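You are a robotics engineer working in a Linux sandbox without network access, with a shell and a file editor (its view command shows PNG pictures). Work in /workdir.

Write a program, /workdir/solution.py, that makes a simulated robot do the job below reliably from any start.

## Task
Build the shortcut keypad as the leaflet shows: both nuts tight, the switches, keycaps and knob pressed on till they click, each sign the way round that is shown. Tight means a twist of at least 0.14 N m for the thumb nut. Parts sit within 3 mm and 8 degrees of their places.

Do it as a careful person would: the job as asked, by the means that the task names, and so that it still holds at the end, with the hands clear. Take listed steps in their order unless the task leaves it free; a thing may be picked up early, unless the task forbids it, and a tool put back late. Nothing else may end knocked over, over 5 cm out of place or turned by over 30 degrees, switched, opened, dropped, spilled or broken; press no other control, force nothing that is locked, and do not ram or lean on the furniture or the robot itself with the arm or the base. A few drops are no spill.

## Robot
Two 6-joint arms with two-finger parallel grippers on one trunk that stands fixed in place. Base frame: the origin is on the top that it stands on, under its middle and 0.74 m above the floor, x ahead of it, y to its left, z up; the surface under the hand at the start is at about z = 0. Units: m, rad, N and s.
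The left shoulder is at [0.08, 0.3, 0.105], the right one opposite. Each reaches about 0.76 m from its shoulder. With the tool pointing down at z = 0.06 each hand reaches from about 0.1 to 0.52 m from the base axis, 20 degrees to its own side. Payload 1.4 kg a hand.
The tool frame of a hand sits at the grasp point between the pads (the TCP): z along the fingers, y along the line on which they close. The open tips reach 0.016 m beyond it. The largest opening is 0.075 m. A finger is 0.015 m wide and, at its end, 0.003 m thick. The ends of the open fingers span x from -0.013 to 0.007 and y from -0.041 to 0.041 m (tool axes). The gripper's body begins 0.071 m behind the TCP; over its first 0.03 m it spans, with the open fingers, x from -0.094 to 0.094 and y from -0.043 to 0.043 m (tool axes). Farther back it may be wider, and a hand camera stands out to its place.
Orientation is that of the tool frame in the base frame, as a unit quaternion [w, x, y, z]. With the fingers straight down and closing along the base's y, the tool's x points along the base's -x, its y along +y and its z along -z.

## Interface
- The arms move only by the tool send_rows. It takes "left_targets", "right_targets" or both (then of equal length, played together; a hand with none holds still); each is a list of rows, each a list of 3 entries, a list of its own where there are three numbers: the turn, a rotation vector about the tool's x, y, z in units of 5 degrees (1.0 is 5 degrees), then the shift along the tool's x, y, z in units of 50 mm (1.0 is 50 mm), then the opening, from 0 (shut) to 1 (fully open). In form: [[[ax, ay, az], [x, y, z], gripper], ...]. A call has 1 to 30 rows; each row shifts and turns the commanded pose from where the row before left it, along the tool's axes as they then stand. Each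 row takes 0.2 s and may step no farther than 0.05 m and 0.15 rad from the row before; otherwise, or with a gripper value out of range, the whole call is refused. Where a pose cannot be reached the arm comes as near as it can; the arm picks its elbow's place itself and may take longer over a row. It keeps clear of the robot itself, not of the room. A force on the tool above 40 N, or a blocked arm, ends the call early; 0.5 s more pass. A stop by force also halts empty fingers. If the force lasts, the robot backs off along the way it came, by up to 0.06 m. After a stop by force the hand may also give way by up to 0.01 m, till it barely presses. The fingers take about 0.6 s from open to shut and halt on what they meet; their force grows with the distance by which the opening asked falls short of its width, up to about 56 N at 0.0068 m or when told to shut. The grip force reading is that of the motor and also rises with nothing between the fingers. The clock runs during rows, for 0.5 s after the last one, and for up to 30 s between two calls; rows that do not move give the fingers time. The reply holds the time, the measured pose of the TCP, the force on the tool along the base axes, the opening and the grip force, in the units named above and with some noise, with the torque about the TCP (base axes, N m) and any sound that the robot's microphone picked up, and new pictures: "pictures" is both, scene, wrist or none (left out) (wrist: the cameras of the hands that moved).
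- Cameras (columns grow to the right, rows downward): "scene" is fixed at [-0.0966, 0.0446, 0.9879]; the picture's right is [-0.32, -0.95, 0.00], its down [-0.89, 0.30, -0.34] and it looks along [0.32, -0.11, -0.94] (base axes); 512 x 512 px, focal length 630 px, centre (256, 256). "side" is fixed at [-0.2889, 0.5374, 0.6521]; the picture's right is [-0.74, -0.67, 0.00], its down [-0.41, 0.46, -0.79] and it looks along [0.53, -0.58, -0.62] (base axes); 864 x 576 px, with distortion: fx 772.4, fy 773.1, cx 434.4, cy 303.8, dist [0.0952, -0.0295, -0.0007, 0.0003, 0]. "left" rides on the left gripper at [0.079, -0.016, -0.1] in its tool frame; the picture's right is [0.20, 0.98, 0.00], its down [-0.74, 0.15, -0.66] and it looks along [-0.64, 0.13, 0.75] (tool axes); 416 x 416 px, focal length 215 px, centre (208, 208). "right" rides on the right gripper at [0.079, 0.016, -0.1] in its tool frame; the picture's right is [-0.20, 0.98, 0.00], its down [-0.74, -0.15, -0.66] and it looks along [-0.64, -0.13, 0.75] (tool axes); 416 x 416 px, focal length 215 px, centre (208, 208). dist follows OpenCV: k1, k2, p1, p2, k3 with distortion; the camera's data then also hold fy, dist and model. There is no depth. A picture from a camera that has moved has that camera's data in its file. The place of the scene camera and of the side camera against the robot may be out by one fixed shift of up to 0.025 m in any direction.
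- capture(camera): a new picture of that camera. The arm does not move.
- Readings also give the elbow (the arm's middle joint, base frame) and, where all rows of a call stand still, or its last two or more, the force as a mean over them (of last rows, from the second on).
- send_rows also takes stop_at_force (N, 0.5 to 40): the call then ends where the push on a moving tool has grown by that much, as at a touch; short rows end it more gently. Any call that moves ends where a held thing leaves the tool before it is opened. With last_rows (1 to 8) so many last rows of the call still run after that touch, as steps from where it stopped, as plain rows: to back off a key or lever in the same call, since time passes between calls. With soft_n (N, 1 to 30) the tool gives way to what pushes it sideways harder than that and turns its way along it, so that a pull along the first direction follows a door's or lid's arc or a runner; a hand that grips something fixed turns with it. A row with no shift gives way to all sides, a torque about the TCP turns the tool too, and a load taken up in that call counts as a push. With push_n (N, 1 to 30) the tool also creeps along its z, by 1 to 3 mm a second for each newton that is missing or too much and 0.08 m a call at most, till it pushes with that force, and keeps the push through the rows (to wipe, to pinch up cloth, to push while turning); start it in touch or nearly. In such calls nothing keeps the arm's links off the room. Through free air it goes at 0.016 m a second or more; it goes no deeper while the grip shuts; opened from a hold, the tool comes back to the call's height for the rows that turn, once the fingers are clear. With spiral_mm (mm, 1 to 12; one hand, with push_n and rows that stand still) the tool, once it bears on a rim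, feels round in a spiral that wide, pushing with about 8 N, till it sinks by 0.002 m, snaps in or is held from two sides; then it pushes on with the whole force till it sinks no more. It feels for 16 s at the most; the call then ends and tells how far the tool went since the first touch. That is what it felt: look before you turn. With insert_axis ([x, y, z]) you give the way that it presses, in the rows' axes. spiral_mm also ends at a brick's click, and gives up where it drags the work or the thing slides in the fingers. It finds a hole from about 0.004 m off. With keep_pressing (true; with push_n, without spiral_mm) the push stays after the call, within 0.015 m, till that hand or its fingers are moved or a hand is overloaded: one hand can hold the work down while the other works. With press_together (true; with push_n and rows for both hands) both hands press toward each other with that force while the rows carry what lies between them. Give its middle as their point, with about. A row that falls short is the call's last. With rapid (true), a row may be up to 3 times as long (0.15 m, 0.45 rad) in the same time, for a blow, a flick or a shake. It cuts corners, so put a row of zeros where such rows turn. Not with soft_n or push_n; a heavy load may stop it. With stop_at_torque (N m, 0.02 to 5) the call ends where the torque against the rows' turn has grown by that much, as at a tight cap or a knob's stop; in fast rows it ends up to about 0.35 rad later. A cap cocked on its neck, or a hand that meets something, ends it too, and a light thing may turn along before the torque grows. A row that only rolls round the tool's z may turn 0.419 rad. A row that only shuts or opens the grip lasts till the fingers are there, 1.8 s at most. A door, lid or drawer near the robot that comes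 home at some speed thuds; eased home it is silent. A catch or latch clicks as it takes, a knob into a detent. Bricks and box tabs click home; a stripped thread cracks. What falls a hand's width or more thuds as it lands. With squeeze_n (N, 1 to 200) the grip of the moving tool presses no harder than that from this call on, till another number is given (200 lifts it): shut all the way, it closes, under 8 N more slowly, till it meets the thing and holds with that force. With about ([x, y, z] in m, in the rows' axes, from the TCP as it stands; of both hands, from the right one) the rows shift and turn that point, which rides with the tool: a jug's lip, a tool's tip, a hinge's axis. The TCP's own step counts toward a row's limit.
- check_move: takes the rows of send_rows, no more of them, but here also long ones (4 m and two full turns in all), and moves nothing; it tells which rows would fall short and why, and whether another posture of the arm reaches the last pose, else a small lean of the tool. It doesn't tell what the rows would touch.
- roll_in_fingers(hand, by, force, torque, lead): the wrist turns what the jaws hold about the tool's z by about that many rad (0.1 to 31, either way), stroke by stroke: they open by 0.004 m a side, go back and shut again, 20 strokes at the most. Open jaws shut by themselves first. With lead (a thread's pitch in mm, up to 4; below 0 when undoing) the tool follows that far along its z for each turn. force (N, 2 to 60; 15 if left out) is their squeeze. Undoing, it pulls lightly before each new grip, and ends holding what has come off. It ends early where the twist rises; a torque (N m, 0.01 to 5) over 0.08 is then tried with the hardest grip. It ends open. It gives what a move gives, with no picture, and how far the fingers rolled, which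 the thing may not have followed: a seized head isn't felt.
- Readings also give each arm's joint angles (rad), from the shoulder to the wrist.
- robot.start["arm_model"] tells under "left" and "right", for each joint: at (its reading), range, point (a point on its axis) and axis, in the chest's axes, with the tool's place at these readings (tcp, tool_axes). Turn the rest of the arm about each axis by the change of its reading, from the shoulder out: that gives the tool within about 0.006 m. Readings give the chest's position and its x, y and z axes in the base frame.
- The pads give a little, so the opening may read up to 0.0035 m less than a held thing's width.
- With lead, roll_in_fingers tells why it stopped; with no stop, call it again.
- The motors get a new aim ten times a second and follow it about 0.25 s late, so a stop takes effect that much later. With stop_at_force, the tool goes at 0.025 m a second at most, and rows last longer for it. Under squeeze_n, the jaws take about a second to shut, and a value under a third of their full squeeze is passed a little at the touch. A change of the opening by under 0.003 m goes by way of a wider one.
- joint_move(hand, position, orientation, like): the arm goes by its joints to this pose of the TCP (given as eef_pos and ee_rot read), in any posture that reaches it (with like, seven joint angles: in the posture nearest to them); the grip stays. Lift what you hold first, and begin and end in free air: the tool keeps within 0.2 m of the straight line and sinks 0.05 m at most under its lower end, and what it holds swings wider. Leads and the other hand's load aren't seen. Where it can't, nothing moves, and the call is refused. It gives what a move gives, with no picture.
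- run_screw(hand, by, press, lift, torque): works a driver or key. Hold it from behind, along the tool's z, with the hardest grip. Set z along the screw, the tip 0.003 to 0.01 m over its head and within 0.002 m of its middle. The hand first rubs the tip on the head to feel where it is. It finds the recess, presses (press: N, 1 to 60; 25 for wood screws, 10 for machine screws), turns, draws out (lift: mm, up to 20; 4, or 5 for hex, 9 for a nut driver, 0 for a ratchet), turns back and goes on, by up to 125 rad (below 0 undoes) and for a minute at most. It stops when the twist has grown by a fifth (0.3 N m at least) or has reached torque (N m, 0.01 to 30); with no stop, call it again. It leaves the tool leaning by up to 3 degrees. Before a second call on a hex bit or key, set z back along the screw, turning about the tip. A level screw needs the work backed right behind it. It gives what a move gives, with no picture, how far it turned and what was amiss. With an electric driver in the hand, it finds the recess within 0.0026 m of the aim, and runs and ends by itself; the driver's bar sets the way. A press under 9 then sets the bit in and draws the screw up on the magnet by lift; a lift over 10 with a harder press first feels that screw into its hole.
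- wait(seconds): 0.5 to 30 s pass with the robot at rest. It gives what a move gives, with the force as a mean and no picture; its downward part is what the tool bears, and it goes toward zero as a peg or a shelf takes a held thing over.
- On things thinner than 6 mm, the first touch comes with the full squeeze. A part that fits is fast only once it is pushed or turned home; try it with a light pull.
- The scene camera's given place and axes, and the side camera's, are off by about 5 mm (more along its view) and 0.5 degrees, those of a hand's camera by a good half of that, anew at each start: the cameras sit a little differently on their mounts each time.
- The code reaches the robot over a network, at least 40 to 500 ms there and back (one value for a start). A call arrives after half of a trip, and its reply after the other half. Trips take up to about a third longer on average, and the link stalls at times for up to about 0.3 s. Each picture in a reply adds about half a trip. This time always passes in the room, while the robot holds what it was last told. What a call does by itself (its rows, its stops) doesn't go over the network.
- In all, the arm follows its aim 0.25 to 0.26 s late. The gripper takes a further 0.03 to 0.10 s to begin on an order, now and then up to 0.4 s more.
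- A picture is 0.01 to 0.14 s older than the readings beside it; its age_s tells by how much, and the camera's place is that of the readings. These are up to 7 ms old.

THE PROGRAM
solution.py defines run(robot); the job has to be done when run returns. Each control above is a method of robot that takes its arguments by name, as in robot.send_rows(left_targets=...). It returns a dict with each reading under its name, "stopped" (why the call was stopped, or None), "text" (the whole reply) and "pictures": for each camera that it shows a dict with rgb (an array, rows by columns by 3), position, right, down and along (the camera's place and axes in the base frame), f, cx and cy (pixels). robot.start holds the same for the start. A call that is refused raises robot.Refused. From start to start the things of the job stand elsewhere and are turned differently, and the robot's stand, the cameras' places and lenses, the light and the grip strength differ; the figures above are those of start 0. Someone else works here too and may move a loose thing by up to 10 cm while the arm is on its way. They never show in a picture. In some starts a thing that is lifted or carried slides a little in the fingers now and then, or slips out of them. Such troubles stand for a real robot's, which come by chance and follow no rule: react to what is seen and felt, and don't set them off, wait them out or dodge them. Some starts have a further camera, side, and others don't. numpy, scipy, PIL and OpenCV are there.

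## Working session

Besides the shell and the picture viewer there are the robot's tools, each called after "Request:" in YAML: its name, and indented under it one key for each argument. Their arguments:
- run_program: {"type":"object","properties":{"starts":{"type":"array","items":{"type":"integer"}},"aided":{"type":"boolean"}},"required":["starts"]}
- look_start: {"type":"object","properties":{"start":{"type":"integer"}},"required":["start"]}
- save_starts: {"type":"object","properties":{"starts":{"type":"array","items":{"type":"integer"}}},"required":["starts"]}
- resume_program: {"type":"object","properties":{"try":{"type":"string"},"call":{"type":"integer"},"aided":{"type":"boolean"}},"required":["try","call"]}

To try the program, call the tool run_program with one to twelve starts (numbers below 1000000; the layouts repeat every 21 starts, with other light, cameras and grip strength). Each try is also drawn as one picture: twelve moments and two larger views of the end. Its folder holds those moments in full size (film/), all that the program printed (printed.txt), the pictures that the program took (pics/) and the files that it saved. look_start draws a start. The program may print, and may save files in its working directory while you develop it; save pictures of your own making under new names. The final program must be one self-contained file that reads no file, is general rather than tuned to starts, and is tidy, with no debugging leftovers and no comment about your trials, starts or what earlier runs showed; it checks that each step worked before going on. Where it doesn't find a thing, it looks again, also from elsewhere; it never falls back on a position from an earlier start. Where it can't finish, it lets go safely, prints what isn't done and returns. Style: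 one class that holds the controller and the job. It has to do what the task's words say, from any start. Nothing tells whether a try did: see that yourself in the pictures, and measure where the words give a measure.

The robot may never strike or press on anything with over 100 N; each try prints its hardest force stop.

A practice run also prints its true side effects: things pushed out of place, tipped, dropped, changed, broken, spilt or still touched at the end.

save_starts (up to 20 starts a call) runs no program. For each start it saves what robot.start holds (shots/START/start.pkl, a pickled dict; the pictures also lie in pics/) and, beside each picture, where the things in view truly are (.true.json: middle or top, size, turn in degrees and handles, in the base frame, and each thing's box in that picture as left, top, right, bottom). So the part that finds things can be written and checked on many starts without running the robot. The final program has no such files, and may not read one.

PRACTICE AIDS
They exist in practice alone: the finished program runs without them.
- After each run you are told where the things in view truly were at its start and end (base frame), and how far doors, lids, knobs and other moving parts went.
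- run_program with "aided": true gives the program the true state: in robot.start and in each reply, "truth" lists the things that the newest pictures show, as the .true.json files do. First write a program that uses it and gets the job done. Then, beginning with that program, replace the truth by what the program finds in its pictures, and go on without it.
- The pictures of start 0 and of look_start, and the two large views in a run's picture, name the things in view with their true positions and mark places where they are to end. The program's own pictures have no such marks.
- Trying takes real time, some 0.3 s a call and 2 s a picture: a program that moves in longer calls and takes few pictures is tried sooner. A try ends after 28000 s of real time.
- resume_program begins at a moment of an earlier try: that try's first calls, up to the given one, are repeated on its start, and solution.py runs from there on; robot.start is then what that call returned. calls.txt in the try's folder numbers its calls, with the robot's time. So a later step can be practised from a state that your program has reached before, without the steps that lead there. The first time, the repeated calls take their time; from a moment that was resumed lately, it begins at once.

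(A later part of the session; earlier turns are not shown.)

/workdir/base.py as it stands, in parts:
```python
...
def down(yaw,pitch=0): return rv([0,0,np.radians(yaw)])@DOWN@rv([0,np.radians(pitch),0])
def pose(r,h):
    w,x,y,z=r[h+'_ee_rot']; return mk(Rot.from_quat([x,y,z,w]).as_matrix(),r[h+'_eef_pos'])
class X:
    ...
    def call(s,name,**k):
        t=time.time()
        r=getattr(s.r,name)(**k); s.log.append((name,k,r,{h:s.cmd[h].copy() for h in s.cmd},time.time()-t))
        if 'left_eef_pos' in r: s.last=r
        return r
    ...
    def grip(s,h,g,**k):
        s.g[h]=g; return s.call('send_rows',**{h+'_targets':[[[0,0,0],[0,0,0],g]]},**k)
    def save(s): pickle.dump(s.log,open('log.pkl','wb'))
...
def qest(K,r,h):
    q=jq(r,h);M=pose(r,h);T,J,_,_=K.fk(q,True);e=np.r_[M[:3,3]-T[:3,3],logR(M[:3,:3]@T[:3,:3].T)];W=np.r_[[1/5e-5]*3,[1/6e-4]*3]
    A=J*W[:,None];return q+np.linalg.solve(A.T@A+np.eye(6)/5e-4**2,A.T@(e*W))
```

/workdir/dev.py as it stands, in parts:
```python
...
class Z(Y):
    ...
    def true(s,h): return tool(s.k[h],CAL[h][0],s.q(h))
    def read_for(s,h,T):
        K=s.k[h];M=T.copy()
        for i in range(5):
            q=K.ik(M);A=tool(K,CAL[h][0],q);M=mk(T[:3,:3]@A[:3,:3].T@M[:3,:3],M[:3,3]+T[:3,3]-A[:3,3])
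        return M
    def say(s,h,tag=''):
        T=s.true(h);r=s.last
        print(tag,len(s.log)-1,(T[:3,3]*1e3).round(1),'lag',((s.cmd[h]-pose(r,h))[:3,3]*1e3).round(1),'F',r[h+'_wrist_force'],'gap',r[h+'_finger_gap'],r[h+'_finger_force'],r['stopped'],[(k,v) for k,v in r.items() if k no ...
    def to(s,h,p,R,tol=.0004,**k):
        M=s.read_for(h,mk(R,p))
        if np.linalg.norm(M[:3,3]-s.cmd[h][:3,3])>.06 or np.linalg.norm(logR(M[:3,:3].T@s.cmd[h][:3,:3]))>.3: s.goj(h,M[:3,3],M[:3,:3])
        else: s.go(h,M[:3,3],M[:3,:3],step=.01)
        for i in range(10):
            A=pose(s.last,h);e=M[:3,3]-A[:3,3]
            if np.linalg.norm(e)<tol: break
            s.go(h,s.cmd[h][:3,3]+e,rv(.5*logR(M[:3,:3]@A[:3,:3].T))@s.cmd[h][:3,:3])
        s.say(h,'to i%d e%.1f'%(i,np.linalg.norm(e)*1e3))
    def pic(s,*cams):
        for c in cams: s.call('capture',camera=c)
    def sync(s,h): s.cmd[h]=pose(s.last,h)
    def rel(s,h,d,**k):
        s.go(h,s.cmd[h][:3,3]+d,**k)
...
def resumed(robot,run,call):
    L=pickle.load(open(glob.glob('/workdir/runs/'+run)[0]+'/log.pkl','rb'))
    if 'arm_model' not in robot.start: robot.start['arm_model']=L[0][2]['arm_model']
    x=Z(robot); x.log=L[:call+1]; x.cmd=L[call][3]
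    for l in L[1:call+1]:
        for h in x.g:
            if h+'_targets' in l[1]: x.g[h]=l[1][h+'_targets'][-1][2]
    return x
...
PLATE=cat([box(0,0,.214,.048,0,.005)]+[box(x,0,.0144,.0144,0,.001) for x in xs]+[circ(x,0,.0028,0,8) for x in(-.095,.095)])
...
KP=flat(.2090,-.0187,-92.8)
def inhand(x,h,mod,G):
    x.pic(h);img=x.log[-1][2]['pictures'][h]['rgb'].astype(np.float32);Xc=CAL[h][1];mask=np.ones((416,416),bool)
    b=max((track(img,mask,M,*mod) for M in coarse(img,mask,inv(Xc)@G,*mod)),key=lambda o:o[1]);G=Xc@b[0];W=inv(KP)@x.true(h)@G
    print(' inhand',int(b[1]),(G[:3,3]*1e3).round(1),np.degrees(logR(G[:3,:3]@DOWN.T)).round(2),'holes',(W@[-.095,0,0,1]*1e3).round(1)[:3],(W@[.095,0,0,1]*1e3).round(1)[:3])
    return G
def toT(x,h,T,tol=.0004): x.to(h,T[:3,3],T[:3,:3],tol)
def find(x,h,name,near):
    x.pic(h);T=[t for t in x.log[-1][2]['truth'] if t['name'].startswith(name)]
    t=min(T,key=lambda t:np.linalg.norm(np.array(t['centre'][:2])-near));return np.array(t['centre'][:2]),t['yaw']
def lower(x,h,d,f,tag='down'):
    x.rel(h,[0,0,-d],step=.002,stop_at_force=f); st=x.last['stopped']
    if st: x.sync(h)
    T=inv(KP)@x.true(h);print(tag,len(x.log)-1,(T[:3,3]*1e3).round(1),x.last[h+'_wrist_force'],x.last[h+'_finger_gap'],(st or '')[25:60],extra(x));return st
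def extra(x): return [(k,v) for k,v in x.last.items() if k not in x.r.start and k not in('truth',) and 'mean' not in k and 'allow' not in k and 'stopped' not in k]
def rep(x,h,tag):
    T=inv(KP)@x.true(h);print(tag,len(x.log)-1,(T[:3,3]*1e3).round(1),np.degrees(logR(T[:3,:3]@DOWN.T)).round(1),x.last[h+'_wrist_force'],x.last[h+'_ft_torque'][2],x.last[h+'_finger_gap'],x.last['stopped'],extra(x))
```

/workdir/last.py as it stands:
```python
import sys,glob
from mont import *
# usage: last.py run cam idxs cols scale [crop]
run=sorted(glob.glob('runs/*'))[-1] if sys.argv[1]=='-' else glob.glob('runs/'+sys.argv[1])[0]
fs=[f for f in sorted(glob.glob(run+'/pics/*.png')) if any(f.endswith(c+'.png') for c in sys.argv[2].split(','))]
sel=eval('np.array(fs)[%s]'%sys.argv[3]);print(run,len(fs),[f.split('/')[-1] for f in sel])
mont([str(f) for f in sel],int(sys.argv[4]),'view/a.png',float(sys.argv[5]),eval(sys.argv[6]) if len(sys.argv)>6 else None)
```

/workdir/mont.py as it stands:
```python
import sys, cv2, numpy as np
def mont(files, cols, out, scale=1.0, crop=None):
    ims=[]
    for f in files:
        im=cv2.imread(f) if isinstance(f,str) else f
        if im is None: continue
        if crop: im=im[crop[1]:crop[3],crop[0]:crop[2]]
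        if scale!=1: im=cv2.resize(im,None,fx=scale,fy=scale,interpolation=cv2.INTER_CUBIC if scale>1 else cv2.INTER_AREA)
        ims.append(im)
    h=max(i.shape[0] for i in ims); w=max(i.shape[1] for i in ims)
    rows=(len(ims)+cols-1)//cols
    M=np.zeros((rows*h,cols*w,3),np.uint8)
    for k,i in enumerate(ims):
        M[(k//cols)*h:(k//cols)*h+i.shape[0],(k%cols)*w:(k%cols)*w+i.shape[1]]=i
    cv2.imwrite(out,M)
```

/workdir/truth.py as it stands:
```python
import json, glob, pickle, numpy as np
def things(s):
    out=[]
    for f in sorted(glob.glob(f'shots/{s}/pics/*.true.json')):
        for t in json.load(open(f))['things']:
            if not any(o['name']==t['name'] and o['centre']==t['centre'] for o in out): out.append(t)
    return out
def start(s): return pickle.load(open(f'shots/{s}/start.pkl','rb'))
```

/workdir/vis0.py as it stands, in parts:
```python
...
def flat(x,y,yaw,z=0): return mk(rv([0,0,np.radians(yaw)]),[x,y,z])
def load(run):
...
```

View /workdir/start0/pics/000_scene.png

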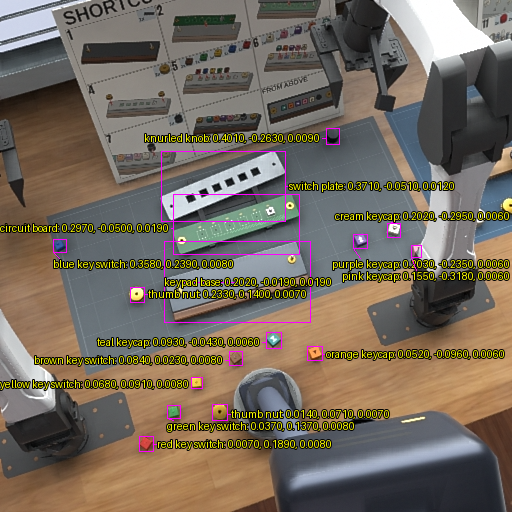

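View /workdir/start0/pics/000_side.png

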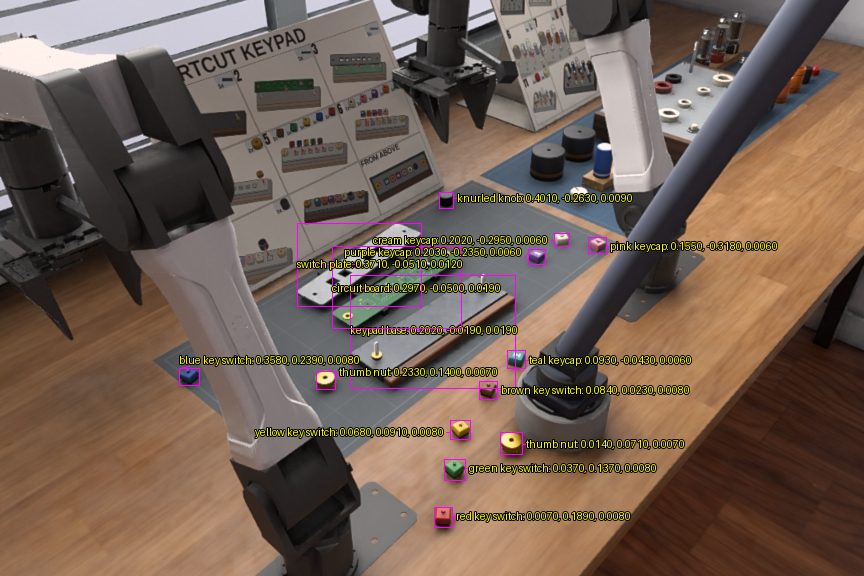

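```bash
cd /workdir; cat runs/011_start0/calls.txt | cut -c1-150 | tail -30; cat runs/011_start0/printed.txt | tail -20; python3 -c "
from truth import *
for t in things(0): print(t['name'],t['centre'],t.get('size'),t.get('yaw'))
"
```

```text
35 40.6 s send_rows
36 41.5 s send_rows
37 42.4 s send_rows
38 43.2 s send_rows
39 44.1 s send_rows
40 44.9 s send_rows
41 45.8 s send_rows
42 46.6 s send_rows
43 47.9 s send_rows
44 48.8 s send_rows
45 49.6 s send_rows
46 50.5 s send_rows
47 51.4 s send_rows
48 52.2 s send_rows
49 53.2 s send_rows
50 54.2 s send_rows
51 55.0 s send_rows
52 55.9 s send_rows
53 57.5 s send_rows
54 59.0 s send_rows
55 59.9 s send_rows
56 60.8 s send_rows
57 61.7 s send_rows
58 62.5 s send_rows
59 63.4 s send_rows
60 64.3 s send_rows
61 65.1 s send_rows
62 66.0 s send_rows
63 66.9 s send_rows
64 67.0 s capture
 inhand 189 [-23.2   0.7  40.4] [ 1.08 -1.98  0.65] holes [-96.   -0.7  20.1] [94. -1. 20.]
 inhand 224 [-20.2   0.2  11.7] [ 0.81  0.14 -0.26] holes [-69.3 150.4  56.9] [118.8 177.   56.7]
Traceback (most recent call last):
  File "solution.py", line 14, in run
    toT(x,h,KP@flat(0,0,0,.06)@inv(G),.002)
    ~~~^^^^^^^^^^^^^^^^^^^^^^^^^^^^^^^^^^^^
  File "/workdir/dev.py", line 51, in toT
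    def toT(x,h,T,tol=.0004): x.to(h,T[:3,3],T[:3,:3],tol)
                              ~~~~^^^^^^^^^^^^^^^^^^^^^^^^
  File "/workdir/dev.py", line 18, in to
    if np.linalg.norm(M[:3,3]-s.cmd[h][:3,3])>.06 or np.linalg.norm(logR(M[:3,:3].T@s.cmd[h][:3,:3]))>.3: s.goj(h,M[:3,3],M[:3,:3])
                                                                                                          ~~~~~^^^^^^^^^^^^^^^^^^^^
  File "/workdir/base.py", line 79, in goj
    Ts=[K.fk(q0+(q1-q0)*i/n) for i in range(n+1)]
                 ~~^~~
TypeError: unsupported operand type(s) for -: 'float' and 'NoneType'
keypad base [0.202, -0.019, 0.019] [0.226, 0.074, 0.037] -92.0
circuit board [0.297, -0.05, 0.019] [0.21, 0.044, 0.018] -90.0
switch plate [0.371, -0.051, 0.012] [0.214, 0.048, 0.004] -85.0
thumb nut [0.233, 0.14, 0.007] [0.02, 0.02, 0.013] -83.0
thumb nut [0.014, 0.071, 0.007] [0.02, 0.02, 0.013] 162.0
red key switch [0.007, 0.189, 0.008] [0.016, 0.016, 0.016] -52.0
blue key switch [0.358, 0.239, 0.008] [0.016, 0.016, 0.016] 14.0
yellow key switch [0.068, 0.091, 0.008] [0.016, 0.016, 0.016] -13.0
green key switch [0.037, 0.137, 0.008] [0.016, 0.016, 0.016] -5.0
brown key switch [0.084, 0.023, 0.008] [0.016, 0.016, 0.016] -74.0
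teal keycap [0.093, -0.043, 0.006] [0.018, 0.018, 0.011] 22.0
orange keycap [0.052, -0.096, 0.006] [0.018, 0.018, 0.011] -179.0
purple keycap [0.203, -0.235, 0.006] [0.018, 0.018, 0.011] 2.0
pink keycap [0.155, -0.318, 0.006] [0.018, 0.018, 0.011] 169.0
cream keycap [0.202, -0.295, 0.006] [0.018, 0.018, 0.011] 50.0
knurled knob [0.401, -0.263, 0.009] [0.022, 0.022, 0.017] 60.0
```

```bash
cd /workdir; cat runs/011_start0/printed.txt | head -8; python3 - <<'E'
import pickle,numpy as np
from dev import *
L=pickle.load(open('runs/011_start0/log.pkl','rb'))
for i,l in enumerate(L):
    if i==0: continue
    r=l[2]
    if 'left_eef_pos' in r: print(i,l[0],r['left_eef_pos'],(l[3]['left'][:3,3]).round(4),r['left_finger_gap'],r['left_wrist_force'],[k for k in r if k not in L[0][2] and 'mean' not in k and k!='truth'])
    else: print(i,l[0])
E
```

```text
 inhand 179 [-19.5  -0.2   8.5] [ 0.72 -0.24  0.73] holes [-69.6  85.3  61.5] [120.3  92.3  62.7]
down 27 [-20.5  -0.7  29.3] [0.1, 0.5, -0.3] 0.0435 and): the force on the tool changed []
 inhand 181 [-19.4  -0.3   8.4] [ 1.44 -0.14  0.7 ] holes [-96.1  -0.4  20.9] [93.9 -0.9 20.8]
 inhand 189 [-23.2   0.7  40.4] [ 1.08 -1.98  0.65] holes [-96.   -0.7  20.1] [94. -1. 20.]
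 inhand 224 [-20.2   0.2  11.7] [ 0.81  0.14 -0.26] holes [-69.3 150.4  56.9] [118.8 177.   56.7]
Traceback (most recent call last):
1 send_rows [0.2916, -0.0338, 0.0653] [ 0.292  -0.0368  0.0628] 0.0562 [-0.9, 1.5, -0.2] ["left joints allow a turn about the tool's z of"]
2 send_rows [0.2925, -0.0377, 0.0627] [ 0.2923 -0.0397  0.0604] 0.0562 [-0.4, 0.8, 0.3] ["left joints allow a turn about the tool's z of"]
3 send_rows [0.293, -0.0377, 0.0301] [ 0.2916 -0.0371  0.0238] 0.0562 [-0.4, -0.2, 1.1] ["left joints allow a turn about the tool's z of"]
4 send_rows [0.2914, -0.0369, 0.0226] [ 0.2902 -0.0365  0.0176] 0.0562 [0.8, -0.3, 0.4] ["left joints allow a turn about the tool's z of"]
5 send_rows [0.2912, -0.0367, 0.0227] [ 0.2904 -0.0366  0.0188] 0.0562 [-0.3, 0.6, 0.1] ["left joints allow a turn about the tool's z of"]
6 send_rows [0.2909, -0.0359, 0.0228] [ 0.2908 -0.037   0.02  ] 0.0562 [-0.1, 1.3, 0.8] ["left joints allow a turn about the tool's z of"]
7 send_rows [0.2917, -0.0374, 0.023] [ 0.2915 -0.0382  0.021 ] 0.0562 [-0.9, 1.7, -0.4] ["left joints allow a turn about the tool's z of"]
8 send_rows [0.2924, -0.0374, 0.023] [ 0.2915 -0.0382  0.021 ] 0.0435 [-0.7, 0.3, 0.9] ["left joints allow a turn about the tool's z of"]
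9 send_rows [0.2909, -0.0347, 0.0613] [ 0.2921 -0.0367  0.0728] 0.0435 [-1.4, 1.8, -2.2] ["left joints allow a turn about the tool's z of"]
10 send_rows [0.2929, -0.0375, 0.0752] [ 0.2932 -0.0387  0.0844] 0.0435 [0.6, -1.4, -0.3] ["left joints allow a turn about the tool's z of"]
11 send_rows [0.2929, -0.0379, 0.0752] [ 0.2924 -0.0378  0.082 ] 0.0435 [1.8, -1.3, -1.0] ["left joints allow a turn about the tool's z of"]
12 send_rows [0.2917, -0.0355, 0.0734] [ 0.2915 -0.0366  0.0796] 0.0435 [2.2, -2.7, 0.1] ["left joints allow a turn about the tool's z of"]
13 capture
14 send_rows [0.2032, -0.0075, 0.0678] [ 0.2032 -0.0071  0.0715] 0.0435 [0.2, -3.0, -0.2] ["left joints allow a turn about the tool's z of"]
15 send_rows [0.2031, -0.0071, 0.0697] [ 0.2032 -0.0067  0.0751] 0.0435 [1.0, -2.1, -0.3] ["left joints allow a turn about the tool's z of"]
16 send_rows [0.2029, -0.008, 0.0586] [ 0.203  -0.0072  0.0565] 0.0435 [-0.6, -0.1, -0.1] ["left joints allow a turn about the tool's z of"]
17 send_rows [0.2024, -0.007, 0.0558] [ 0.2031 -0.0064  0.0543] 0.0435 [0.5, -1.0, 1.7] ["left joints allow a turn about the tool's z of"]
18 send_rows [0.2029, -0.0065, 0.0557] [ 0.2038 -0.0067  0.055 ] 0.0435 [-0.8, 0.0, -0.3] ["left joints allow a turn about the tool's z of"]
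19 send_rows [0.2027, -0.0065, 0.0557] [ 0.2039 -0.0074  0.0558] 0.0435 [0.3, 0.3, -0.1] ["left joints allow a turn about the tool's z of"]
20 send_rows [0.2027, -0.0065, 0.0559] [ 0.2042 -0.0081  0.0565] 0.0435 [-0.2, 0.9, -1.4] ["left joints allow a turn about the tool's z of"]
21 send_rows [0.2027, -0.0066, 0.0559] [ 0.2045 -0.0088  0.0571] 0.0435 [-0.9, 1.3, -0.7] ["left joints allow a turn about the tool's z of"]
22 send_rows [0.2035, -0.0082, 0.0573] [ 0.2048 -0.0095  0.0577] 0.0435 [-0.3, 1.2, -1.1] ["left joints allow a turn about the tool's z of"]
23 send_rows [0.2036, -0.0083, 0.0574] [ 0.2044 -0.0085  0.0568] 0.0435 [-0.2, -0.1, -0.1] ["left joints allow a turn about the tool's z of"]
24 send_rows [0.2039, -0.0079, 0.0573] [ 0.2038 -0.0074  0.0559] 0.0435 [-1.1, -0.4, -0.3] ["left joints allow a turn about the tool's z of"]
25 send_rows [0.2036, -0.0081, 0.0574] [ 0.2029 -0.0067  0.0551] 0.0435 [-0.4, -0.1, 0.6] ["left joints allow a turn about the tool's z of"]
26 send_rows [0.2025, -0.0071, 0.0558] [ 0.2023 -0.0059  0.0541] 0.0435 [1.2, -0.6, 1.8] ["left joints allow a turn about the tool's z of"]
27 send_rows [0.2022, -0.0064, 0.0322] [ 0.2023 -0.0059  0.0141] 0.0435 [0.1, 0.5, -0.3] ["left joints allow a turn about the tool's z of", 'stopped in row 16 (left hand)']
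28 capture
29 send_rows [0.2019, -0.0048, 0.0322] [ 0.2022 -0.0064  0.0322] 0.0566 [-0.5, 0.8, -0.7] ["left joints allow a turn about the tool's z of"]
30 send_rows [0.2013, -0.0036, 0.0639] [ 0.2022 -0.0064  0.0722] 0.0566 [0.0, 0.9, -1.2] ["left joints allow a turn about the tool's z of"]
31 capture
32 send_rows [0.365, -0.0365, 0.0647] [ 0.3654 -0.0366  0.0627] 0.0614 [-2.1, 3.3, -0.6] ["left joints allow a turn about the tool's z of"]
33 send_rows [0.3656, -0.0367, 0.0648] [ 0.3657 -0.0368  0.0606] 0.0614 [-0.6, 0.4, 1.2] ["left joints allow a turn about the tool's z of"]
34 send_rows [0.3643, -0.0346, 0.0552] [ 0.3655 -0.0367  0.0585] 0.0614 [1.0, -2.7, 0.4] ["left joints allow a turn about the tool's z of"]
35 send_rows [0.3682, -0.0394, 0.0718] [ 0.3665 -0.0388  0.066 ] 0.0614 [-2.2, 2.8, -0.7] ["left joints allow a turn about the tool's z of"]
36 send_rows [0.3628, -0.033, 0.0467] [ 0.3637 -0.036   0.0569] 0.0614 [2.0, -2.7, 0.8] ["left joints allow a turn about the tool's z of"]
37 send_rows [0.372, -0.0439, 0.0778] [ 0.3663 -0.0396  0.0728] 0.0614 [1.3, -0.4, 0.0] ["left joints allow a turn about the tool's z of"]
38 send_rows [0.3585, -0.029, 0.0457] [ 0.3596 -0.0324  0.0577] 0.0614 [-1.2, 1.0, -1.2] ["left joints allow a turn about the tool's z of"]
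39 send_rows [0.3715, -0.046, 0.0806] [ 0.3665 -0.04    0.0747] 0.0614 [-2.3, 1.5, -0.7] ["left joints allow a turn about the tool's z of"]
40 send_rows [0.3584, -0.029, 0.047] [ 0.3603 -0.0306  0.0567] 0.0614 [2.4, -3.1, 1.0] ["left joints allow a turn about the tool's z of"]
41 send_rows [0.3698, -0.0419, 0.0793] [ 0.3673 -0.0383  0.0724] 0.0614 [0.1, 1.0, 0.3] ["left joints allow a turn about the tool's z of"]
42 send_rows [0.3605, -0.0311, 0.0454] [ 0.3629 -0.033   0.0558] 0.0614 [2.4, -3.0, 0.0] ["left joints allow a turn about the tool's z of"]
43 send_rows [0.3637, -0.0354, 0.0226] [ 0.3651 -0.0369  0.0277] 0.0614 [0.7, -1.0, 0.1] ["left joints allow a turn about the tool's z of"]
44 send_rows [0.3643, -0.0353, 0.0235] [ 0.3665 -0.0384  0.0327] 0.0614 [-1.2, 0.1, 0.0] ["left joints allow a turn about the tool's z of"]
45 send_rows [0.3652, -0.037, 0.0266] [ 0.3672 -0.0401  0.0369] 0.0614 [-1.6, 1.6, -0.3] ["left joints allow a turn about the tool's z of"]
46 send_rows [0.3661, -0.0387, 0.0294] [ 0.3671 -0.04    0.0379] 0.0614 [1.2, -2.3, -0.3] ["left joints allow a turn about the tool's z of"]
47 send_rows [0.3641, -0.0362, 0.028] [ 0.3661 -0.0382  0.0362] 0.0614 [0.5, -2.3, 0.9] ["left joints allow a turn about the tool's z of"]
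48 send_rows [0.3641, -0.036, 0.0278] [ 0.3671 -0.0389  0.0358] 0.0614 [0.7, -0.9, 0.2] ["left joints allow a turn about the tool's z of"]
49 send_rows [0.3659, -0.0367, 0.0295] [ 0.368  -0.0398  0.0357] 0.0614 [-1.5, 2.1, -0.3] ["left joints allow a turn about the tool's z of"]
50 send_rows [0.3665, -0.0381, 0.0292] [ 0.3672 -0.04    0.0339] 0.0614 [0.0, -0.6, 0.1] ["left joints allow a turn about the tool's z of"]
51 send_rows [0.3643, -0.0365, 0.0254] [ 0.3658 -0.0389  0.0323] 0.0614 [-0.8, 0.3, -0.2] ["left joints allow a turn about the tool's z of"]
52 send_rows [0.3653, -0.0365, 0.0282] [ 0.3666 -0.0393  0.0346] 0.0614 [0.6, -2.5, 0.2] ["left joints allow a turn about the tool's z of"]
53 send_rows [0.3644, -0.0366, 0.0296] [ 0.3666 -0.0393  0.0346] 0.0477 [-0.6, 1.0, 0.2] ["left joints allow a turn about the tool's z of"]
54 send_rows [0.364, -0.0347, 0.0716] [ 0.3654 -0.0366  0.0727] 0.0477 [-0.1, 1.6, -2.0] ["left joints allow a turn about the tool's z of"]
55 send_rows [0.3669, -0.0388, 0.072] [ 0.3669 -0.0384  0.0738] 0.0477 [-2.1, 1.7, -1.4] ["left joints allow a turn about the tool's z of"]
56 send_rows [0.366, -0.0366, 0.0691] [ 0.3654 -0.0362  0.0745] 0.0477 [0.3, -0.1, -0.7] ["left joints allow a turn about the tool's z of"]
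57 send_rows [0.3658, -0.0365, 0.0691] [ 0.3649 -0.0361  0.078 ] 0.0477 [0.7, -0.1, -0.1] ['left hand out of reach, approached as far as the arm can', "left joints allow a turn about the tool's z of"]
58 send_rows [0.3651, -0.0364, 0.0695] [ 0.3645 -0.0362  0.0816] 0.0477 [0.0, 0.1, -1.3] ["left joints allow a turn about the tool's z of"]
59 send_rows [0.3651, -0.0356, 0.0685] [ 0.3649 -0.0364  0.0848] 0.0477 [0.9, -1.9, -0.6] ["left joints allow a turn about the tool's z of"]
60 send_rows [0.365, -0.0354, 0.0685] [ 0.3652 -0.0373  0.089 ] 0.0477 [2.0, -1.3, -1.2] ['left hand out of reach, approached as far as the arm can', "left joints allow a turn about the tool's z of"]
61 send_rows [0.3655, -0.0365, 0.0703] [ 0.3657 -0.0385  0.0932] 0.0477 [-0.9, 0.4, -2.0] ["left joints allow a turn about the tool's z of"]
62 send_rows [0.3656, -0.0365, 0.0705] [ 0.3656 -0.0386  0.0956] 0.0477 [-0.7, 0.1, -1.6] ['left hand out of reach, approached as far as the arm can', "left joints allow a turn about the tool's z of"]
63 send_rows [0.3655, -0.0369, 0.0712] [ 0.3654 -0.0386  0.0977] 0.0477 [1.9, -2.3, -0.6] ["left joints allow a turn about the tool's z of"]
64 capture
```

```bash
cd /workdir; python3 - <<'E'
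import re
s=open('dev.py').read()
old=s[s.index("        for i in range(10):"):s.index("        s.say(h,'to i")]
new='''        K=s.k[h];qt=K.ik(M,jq(s.last,h))
        for i in range(8):
            A=pose(s.last,h);e=M[:3,3]-A[:3,3]
            if np.linalg.norm(e)<tol: break
            qc=K.ik(s.cmd[h],jq(s.last,h))
            C=K.fk(qc+(qt-qest(K,s.last,h))); s.go(h,C[:3,3],C[:3,:3])
'''
open('dev.py','w').write(s.replace(old,new))
E
cat > solution.py <<'E'
import sys; sys.path.insert(0,'/workdir')
from dev import *
def run(robot):
    x=resumed(robot,'011_start0',54); h='left'
    try:
      mod=PLATE;g=.82
      G=inhand(x,h,mod,mk(DOWN,[-.02,0,.009]))
      toT(x,h,KP@flat(0,0,0,.06)@inv(G),.002)
      toT(x,h,KP@flat(0,0,0,.045)@inv(G))
      G=inhand(x,h,mod,G)
      lower(x,h,.04,5); G=inhand(x,h,mod,G)
      x.grip(h,g)
      x.rel(h,[0,0,.04]); inhand(x,h,mod,inv(x.true(h))@KP@flat(0,0,0,.024))
      x.g[h]=.5;R=down(-60)
      x.to(h,[.233,.14,.07],R,.002);p,_=find(x,h,'thumb',[.233,.14])
      x.to(h,[*p,.04],R,.001);x.pic(h);x.to(h,[*p,.02],R,.001);x.pic(h)
      x.grip(h,0,squeeze_n=25);rep(x,h,'grip');x.to(h,[*p,.07],R,.002);x.pic(h)
      s=(KP@[-.095,0,0,1])[:2]
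      x.to(h,[*s,.075],R,.001);x.pic(h);x.to(h,[*s,.062],R);x.pic(h)
      lower(x,h,.015,3);x.pic(h,'side')
    finally: x.save()
E
```

```text
(no output)
```

Request:
resume_program:
  try: "runs/011_start0"
  call: 54
  aided: true

```text
start 0: the program ran to its end; ended at 106 s after 48 calls; force stops 0; side effects: kp nut0 is still touched; picture: runs/012_start0/film.png
truly, at the start (base frame, m): keypad base middle [0.202, -0.019, 0.019], turned -92.0 degrees; circuit board middle [0.297, -0.05, 0.019], turned -90.0 degrees; switch plate middle [0.371, -0.051, 0.012], turned -85.0 degrees; thumb nut middle [0.233, 0.14, 0.007], turned -83.0 degrees; thumb nut middle [0.014, 0.071, 0.007], turned 162.0 degrees; red key switch middle [0.007, 0.189, 0.008], turned -52.0 degrees; blue key switch middle [0.358, 0.239, 0.008], turned 14.0 degrees; yellow key switch middle [0.068, 0.091, 0.008], turned -13.0 degrees; green key switch middle [0.037, 0.137, 0.008], turned -5.0 degrees; brown key switch middle [0.084, 0.023, 0.008], turned -74.0 degrees; teal keycap middle [0.093, -0.043, 0.006], turned 22.0 degrees; orange keycap middle [0.052, -0.096, 0.006], turned -179.0 degrees; purple keycap middle [0.203, -0.235, 0.006], turned 2.0 degrees; pink keycap middle [0.155, -0.318, 0.006], turned 169.0 degrees; cream keycap middle [0.202, -0.295, 0.006], turned 50.0 degrees; knurled knob middle [0.401, -0.263, 0.009], turned 60.0 degrees
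truly, at the end (base frame, m): keypad base middle [0.201, -0.019, 0.019], turned -92.0 degrees; circuit board middle [0.208, -0.019, 0.027], turned -92.0 degrees; switch plate middle [0.209, -0.019, 0.023], turned -92.0 degrees; thumb nut middle [0.212, 0.076, 0.036], turned -83.0 degrees; thumb nut middle [0.014, 0.071, 0.007], turned 162.0 degrees; red key switch middle [0.007, 0.189, 0.008], turned -52.0 degrees; blue key switch middle [0.358, 0.239, 0.008], turned 14.0 degrees; yellow key switch middle [0.068, 0.091, 0.008], turned -13.0 degrees; green key switch middle [0.037, 0.137, 0.008], turned -5.0 degrees; brown key switch middle [0.084, 0.023, 0.008], turned -74.0 degrees; teal keycap middle [0.093, -0.043, 0.006], turned 22.0 degrees; orange keycap middle [0.052, -0.096, 0.006], turned -179.0 degrees; purple keycap middle [0.203, -0.235, 0.006], turned 2.0 degrees; pink keycap middle [0.155, -0.318, 0.006], turned 169.0 degrees; cream keycap middle [0.202, -0.295, 0.006], turned 50.0 degrees; knurled knob middle [0.401, -0.263, 0.009], turned 60.0 degrees
 inhand 215 [-20.7   0.1   9.9] [ 0.8   0.02 -0.17] holes [-69.4 149.7  58.7] [118.8 175.7  58.9]
to i1 e0.9 57 [209.9   2.6  69.5] lag [-0.7 -1.7  5.4] F [-0.1, -0.6, -0.8] gap 0.0479 22.3 None []
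to i7 e1.4 66 [210.2   3.1  54.1] lag [ 0.1 -3.8  4.6] F [-0.6, 1.0, -1.4] gap 0.0479 22.1 None []
 inhand 231 [-20.6   0.1  10. ] [ 0.18 -0.05 -0.15] holes [-96.2   0.2  44.3] [93.8  0.4 43.9]
down 68 [-20.7   0.4  34.7] [0.5, 1.3, -1.3] 0.0479 and): the force on the tool changed []
 inhand 231 [-20.7  -0.   10.2] [-0.31  0.48 -0.09] holes [-95.    0.5  24.6] [95.   0.6 24.8]
 inhand 230 [-21.1  -0.1  41.6] [ 0.54 -0.51 -0.11] holes [-95.6   0.2  25.3] [94.4  0.3 25.1]
to i1 e1.2 74 [232.6 140.8  69.2] lag [-1.2  0.8  0.8] F [1.2, -0.4, 0.3] gap 0.0377 0.0 None []
to i1 e0.5 77 [232.7 140.3  39.7] lag [-1.2  2.2 -2.4] F [0.1, -0.7, 0.2] gap 0.0377 0.0 None []
to i7 e1.3 87 [233.8 139.4  20.2] lag [ 2.2 -1.   4. ] F [-0.8, 0.4, -0.2] gap 0.0377 0.2 None []
grip 89 [-159.7   17.5   20.8] [ 0.1 -0.2 33.1] [0.1, 0.7, 0.3] 0.03 0.0211 None []
to i1 e0.8 91 [233.3 139.4  70.4] lag [ 0.4 -0.6  5.1] F [0.2, 0.3, -0.9] gap 0.0211 20.7 None []
to i2 e0.9 95 [213.3  75.5  75.4] lag [-0.6  0.4  0.9] F [-0.1, 1.4, -0.6] gap 0.0211 20.7 None []
to i1 e0.2 98 [213.6  76.1  62.1] lag [-0.4  2.3 -3.8] F [0.3, -0.2, 0.3] gap 0.0211 21.2 None []
down 100 [-95.6   0.6  49.7] [-0.9, 0.5, -0.6] 0.0211 nd): the force on the tool changed  []
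```

```bash
cd /workdir; python3 last.py - left '-8:' 4 1.0; ls runs/012_start0/pics | tail
```

```text
runs/012_start0 11 ['086_left.png', '090_left.png', '093_left.png', '105_left.png', '110_left.png', '114_left.png', '117_left.png', '120_left.png']
110_left.json
110_left.png
114_left.json
114_left.png
117_left.json
117_left.png
120_left.json
120_left.png
121_side.json
121_side.png
```

View /workdir/view/a.png

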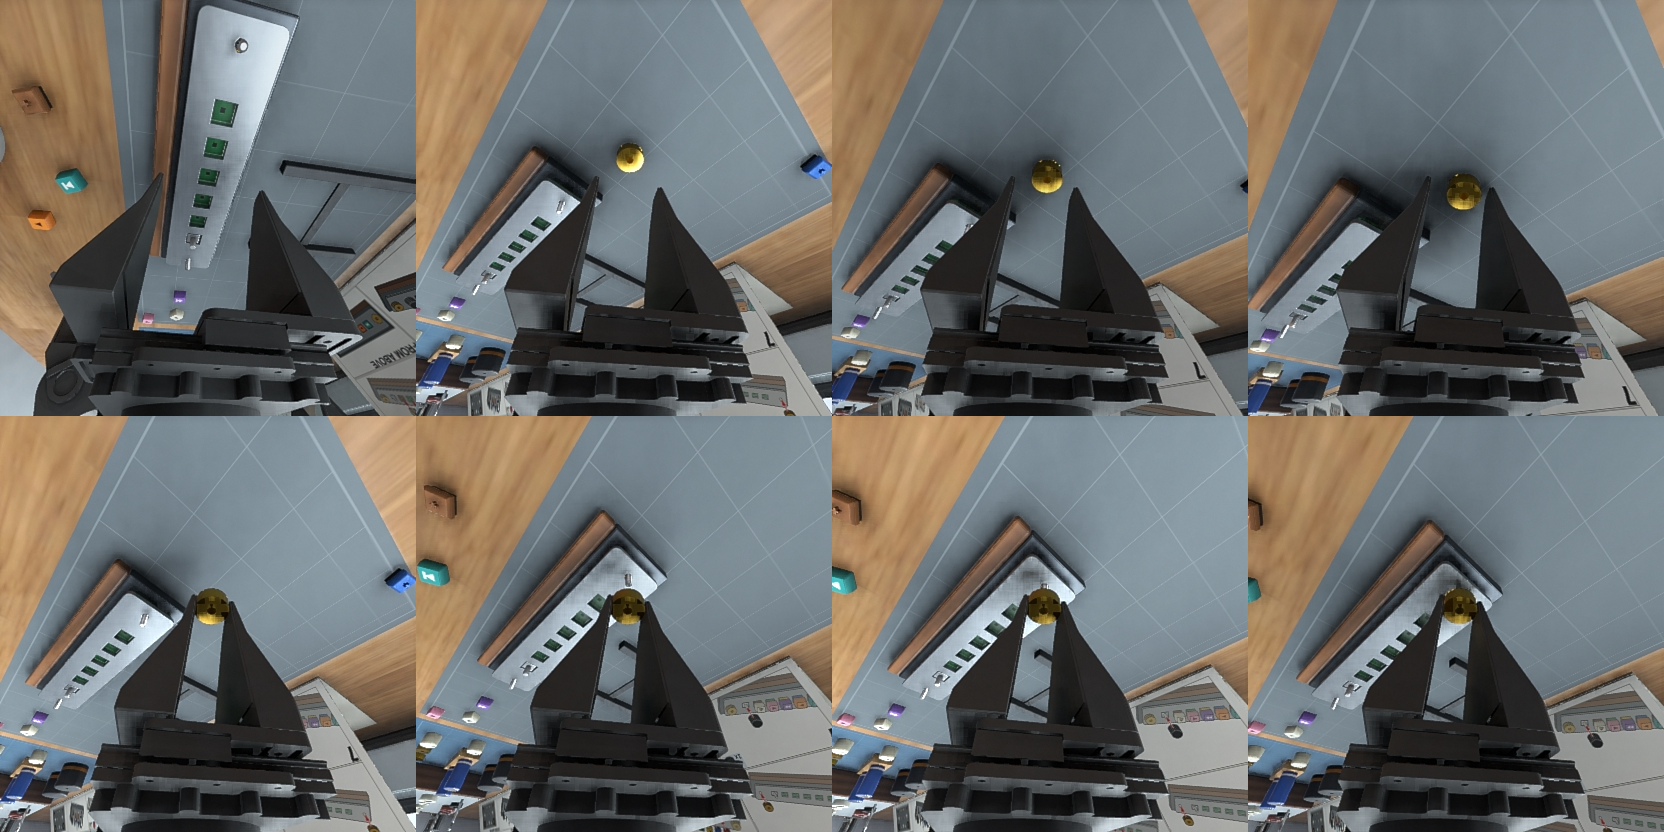

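```bash
cd /workdir; cat > solution.py <<'E'
import sys; sys.path.insert(0,'/workdir')
from dev import *
def run(robot):
    x=resumed(robot,'012_start0',102); h='left'
    try:
      for i in range(4):
        r=x.call('roll_in_fingers',hand=h,by=12.0,lead=1.0,torque=.2,force=15)
        rep(x,h,'roll');print(r['clock'],r['left_joint angles']);
        if i==0: print(r['text'][-900:])
        x.pic(h);print([ (t['centre'],t['yaw']) for t in x.log[-1][2]['truth'] if t['name'].startswith('thumb')])
    finally: x.save()
E
```

```text
(no output)
```

Request:
resume_program:
  try: "runs/012_start0"
  call: 102
  aided: true

```text
start 0: the program ran to its end; ended at 363 s after 8 calls; force stops 0; side effects: none; picture: runs/013_start0/film.png
truly, at the start (base frame, m): keypad base middle [0.202, -0.019, 0.019], turned -92.0 degrees; circuit board middle [0.297, -0.05, 0.019], turned -90.0 degrees; switch plate middle [0.371, -0.051, 0.012], turned -85.0 degrees; thumb nut middle [0.233, 0.14, 0.007], turned -83.0 degrees; thumb nut middle [0.014, 0.071, 0.007], turned 162.0 degrees; red key switch middle [0.007, 0.189, 0.008], turned -52.0 degrees; blue key switch middle [0.358, 0.239, 0.008], turned 14.0 degrees; yellow key switch middle [0.068, 0.091, 0.008], turned -13.0 degrees; green key switch middle [0.037, 0.137, 0.008], turned -5.0 degrees; brown key switch middle [0.084, 0.023, 0.008], turned -74.0 degrees; teal keycap middle [0.093, -0.043, 0.006], turned 22.0 degrees; orange keycap middle [0.052, -0.096, 0.006], turned -179.0 degrees; purple keycap middle [0.203, -0.235, 0.006], turned 2.0 degrees; pink keycap middle [0.155, -0.318, 0.006], turned 169.0 degrees; cream keycap middle [0.202, -0.295, 0.006], turned 50.0 degrees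; knurled knob middle [0.401, -0.263, 0.009], turned 60.0 degrees
truly, at the end (base frame, m): keypad base middle [0.202, -0.019, 0.019], turned -92.0 degrees; circuit board middle [0.209, -0.019, 0.027], turned -93.0 degrees; switch plate middle [0.209, -0.019, 0.023], turned -93.0 degrees; thumb nut middle [0.213, 0.076, 0.032], turned -111.0 degrees; thumb nut middle [0.014, 0.071, 0.007], turned 162.0 degrees; red key switch middle [0.007, 0.189, 0.008], turned -52.0 degrees; blue key switch middle [0.358, 0.239, 0.008], turned 14.0 degrees; yellow key switch middle [0.068, 0.091, 0.008], turned -13.0 degrees; green key switch middle [0.037, 0.137, 0.008], turned -5.0 degrees; brown key switch middle [0.084, 0.023, 0.008], turned -74.0 degrees; teal keycap middle [0.093, -0.043, 0.006], turned 22.0 degrees; orange keycap middle [0.052, -0.096, 0.006], turned -179.0 degrees; purple keycap middle [0.203, -0.235, 0.006], turned 2.0 degrees; pink keycap middle [0.155, -0.318, 0.006], turned 169.0 degrees; cream keycap middle [0.202, -0.295, 0.006], turned 50.0 degrees; knurled knob middle [0.401, -0.263, 0.009], turned 60.0 degrees
roll 103 [-97.9  -0.1  41.4] [-0.8  0.4 68. ] [-0.6, 1.0, -0.4] 0.03 0.034 None [('fingers rolled', 12.008), ('strokes', 6)]
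158.1 [0.901, 0.173, 0.0, 1.965, 0.981, 1.536, 0.478]
clock: 158.1
left_eef_pos: [0.2078, 0.0718, 0.0438]
left_ee_rot: [-0.003, 0.21, 0.978, -0.021]
left_wrist_force: [-0.6, 1.0, -0.4]
left_mean force: [-0.82, 0.41, -0.72]
left_ft_torque: [0.01, 0.0, 0.03]
left_finger_gap: 0.034
left_finger_force: 0.1
left_joint angles: [0.901, 0.173, 0.0, 1.965, 0.981, 1.536, 0.478]
left_elbow: [0.0988, 0.2472, 0.3657]
right_eef_pos: [0.3947, -0.2948, 0.1238]
right_ee_rot: [-0.019, 0.0, 1.0, 0.004]
right_wrist_force: [0.8, 0.8, -0.1]
right_mean force: [0.0, 0.21, -0.25]
right_ft_torque: [-0.02, 0.0, 0.02]
right_finger_gap: 0.0751
right_finger_force: 0.0
right_joint angles: [0.01, 0.456, 0.0, 1.274, 1.449, 1.564, 0.01]
right_elbow: [0.195, -0.3, 0.3399]
chest position: [0.0, 0.0002, 0.105]
chest axes: [[1.0, 0.0, 0.0], [0.0, 1.0, 0.0], [0.0, 0.0, 1.0]]
fingers rolled: 12.008
strokes: 6
[([0.212, 0.076, 0.035], -38.0), ([0.014, 0.071, 0.007], 162.0)]
roll 105 [-98.9   2.2  39.8] [ -0.9   0.4 103.7] [-1.5, 1.3, -0.5] 0.06 0.034 None [('fingers rolled', 12.008), ('strokes', 6)]
213.8 [0.824, 0.108, 0.0, 2.049, 0.96, 1.531, 1.023]
[([0.213, 0.076, 0.033], 13.0), ([0.014, 0.071, 0.007], 162.0)]
roll 107 [-98.2   0.2  40.8] [ -1.5  -0.4 -48.4] [0.5, 0.0, 1.4] 0.01 0.0744 None [('fingers rolled', 12.008), ('strokes', 5)]
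293.7 [1.129, 0.066, 0.0, 2.08, 0.977, 1.525, -1.323]
[([0.213, 0.076, 0.032], 40.0), ([0.014, 0.071, 0.007], 162.0)]
roll 109 [-94.9   2.7  41.3] [-1.3  1.8 71.6] [-0.5, -0.1, -0.5] -0.03 0.075 the twist at the wrist rose to the torque asked for [('fingers rolled', 4.59), ('strokes', 4)]
362.3 [0.888, 0.202, 0.0, 1.934, 1.004, 1.529, 0.529]
[([0.213, 0.076, 0.032], -111.0), ([0.014, 0.071, 0.007], 162.0)]
```

```bash
cd /workdir; python3 - <<'E'
import pickle,numpy as np
L=pickle.load(open('runs/013_start0/log.pkl','rb'))
for i,l in enumerate(L[96:],96): print(i,l[0],round(l[4],2),l[2].get('clock'))
E
cat runs/013_start0/calls.txt | tail -3; ls runs/013_start0 runs/013_start0/film; python3 last.py - left ':' 4 1.0
```

```text
96 capture 1.17 None
97 send_rows 1.22 102.4
98 send_rows 0.83 103.3
99 capture 1.15 None
100 send_rows 2.66 105.7
101 capture 1.14 None
102 capture 2.1 None
103 roll_in_fingers 50.07 158.1
104 capture 1.34 None
105 roll_in_fingers 104.6 213.8
106 capture 1.99 None
107 roll_in_fingers 123.79 293.7
108 capture 1.71 None
109 roll_in_fingers 87.16 362.3
110 capture 1.5 None
108 293.8 s capture
109 362.3 s roll_in_fingers
110 362.4 s capture
runs/013_start0:
calls.txt
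film
film.png
log.pkl
pics
printed.txt
solution.py

runs/013_start0/film:
00_57s.png
01_62s.png
02_68s.png
03_82s.png
04_87s.png
05_92s.png
06_98s.png
07_103s.png
08_158s.png
09_294s.png
10_362s.png
11_363s.png
runs/013_start0 4 ['125_left.png', '128_left.png', '131_left.png', '134_left.png']
```

View /workdir/view/a.png

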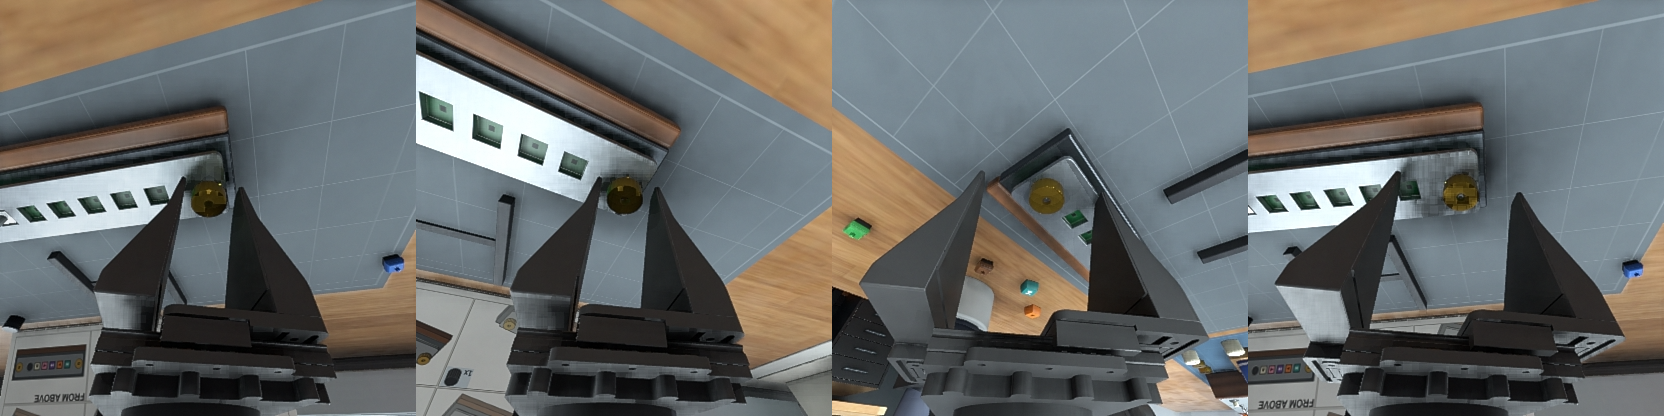

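```bash
cd /workdir
cat > solution.py <<'E'
import sys; sys.path.insert(0,'/workdir')
from dev import *
def run(robot):
    x=resumed(robot,'012_start0',102); h='left';K=x.k[h]
    s=(KP@[-.095,0,0,1])[:2]
    def sweep(y0,y1,z0,z1,n):
        rows=[]
        for i in range(1,n+1):
            rows+=x.rows(h,x.read_for(h,mk(down(y0+(y1-y0)*i/n),[*s,z0+(z1-z0)*i/n])),n=1)
        return rows
    def state(tag):
        r=x.last;qc=K.ik(x.cmd[h],jq(r,h));T=inv(KP)@x.true(h)
        print(tag,r['clock'],(T[:3,3]*1e3).round(1),'q6 %.2f lag6 %.1f'%(jq(r,h)[5],(qc-qest(K,r,h))[5]*1e3),r[h+'_ft_torque'][2],r[h+'_finger_gap'],r[h+'_finger_force'],(r['stopped'] or '')[20:70])
    try:
      x.sync(h);az=-56;A,B=az+85,az-85
      x.call('send_rows',left_targets=sweep(-60,B,.047,.046,4),rapid=True,squeeze_n=10);state('first')
      for i in range(16):
        x.g[h]=.42;rows=[[[0,0,0],[0,0,0],.42]]+sweep(B,A,.046,.046,7)
        x.call('send_rows',left_targets=rows,rapid=True);state('  back')
        x.g[h]=0;rows=[[[0,0,0],[0,0,0],0]]+sweep(A,B,.046,.044,7)
        x.call('send_rows',left_targets=rows,rapid=True,stop_at_torque=.1);state('turn')
        if i%4==0 or x.last['stopped']: x.pic(h);print([ (t['centre'],t['yaw']) for t in x.log[-1][2]['truth'] if t['name'][:5] in('thumb','keypa')][:2])
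        if x.last['stopped']: print(x.last['stopped'],extra(x));break
    finally: x.save()
E
(for i in $(seq 1 12); do top -bn1 | sed -n '3p;8,9p' | cut -c1-90; sleep 8; done > /tmp/load.txt 2>&1 &)
```

```text
(no output)
```

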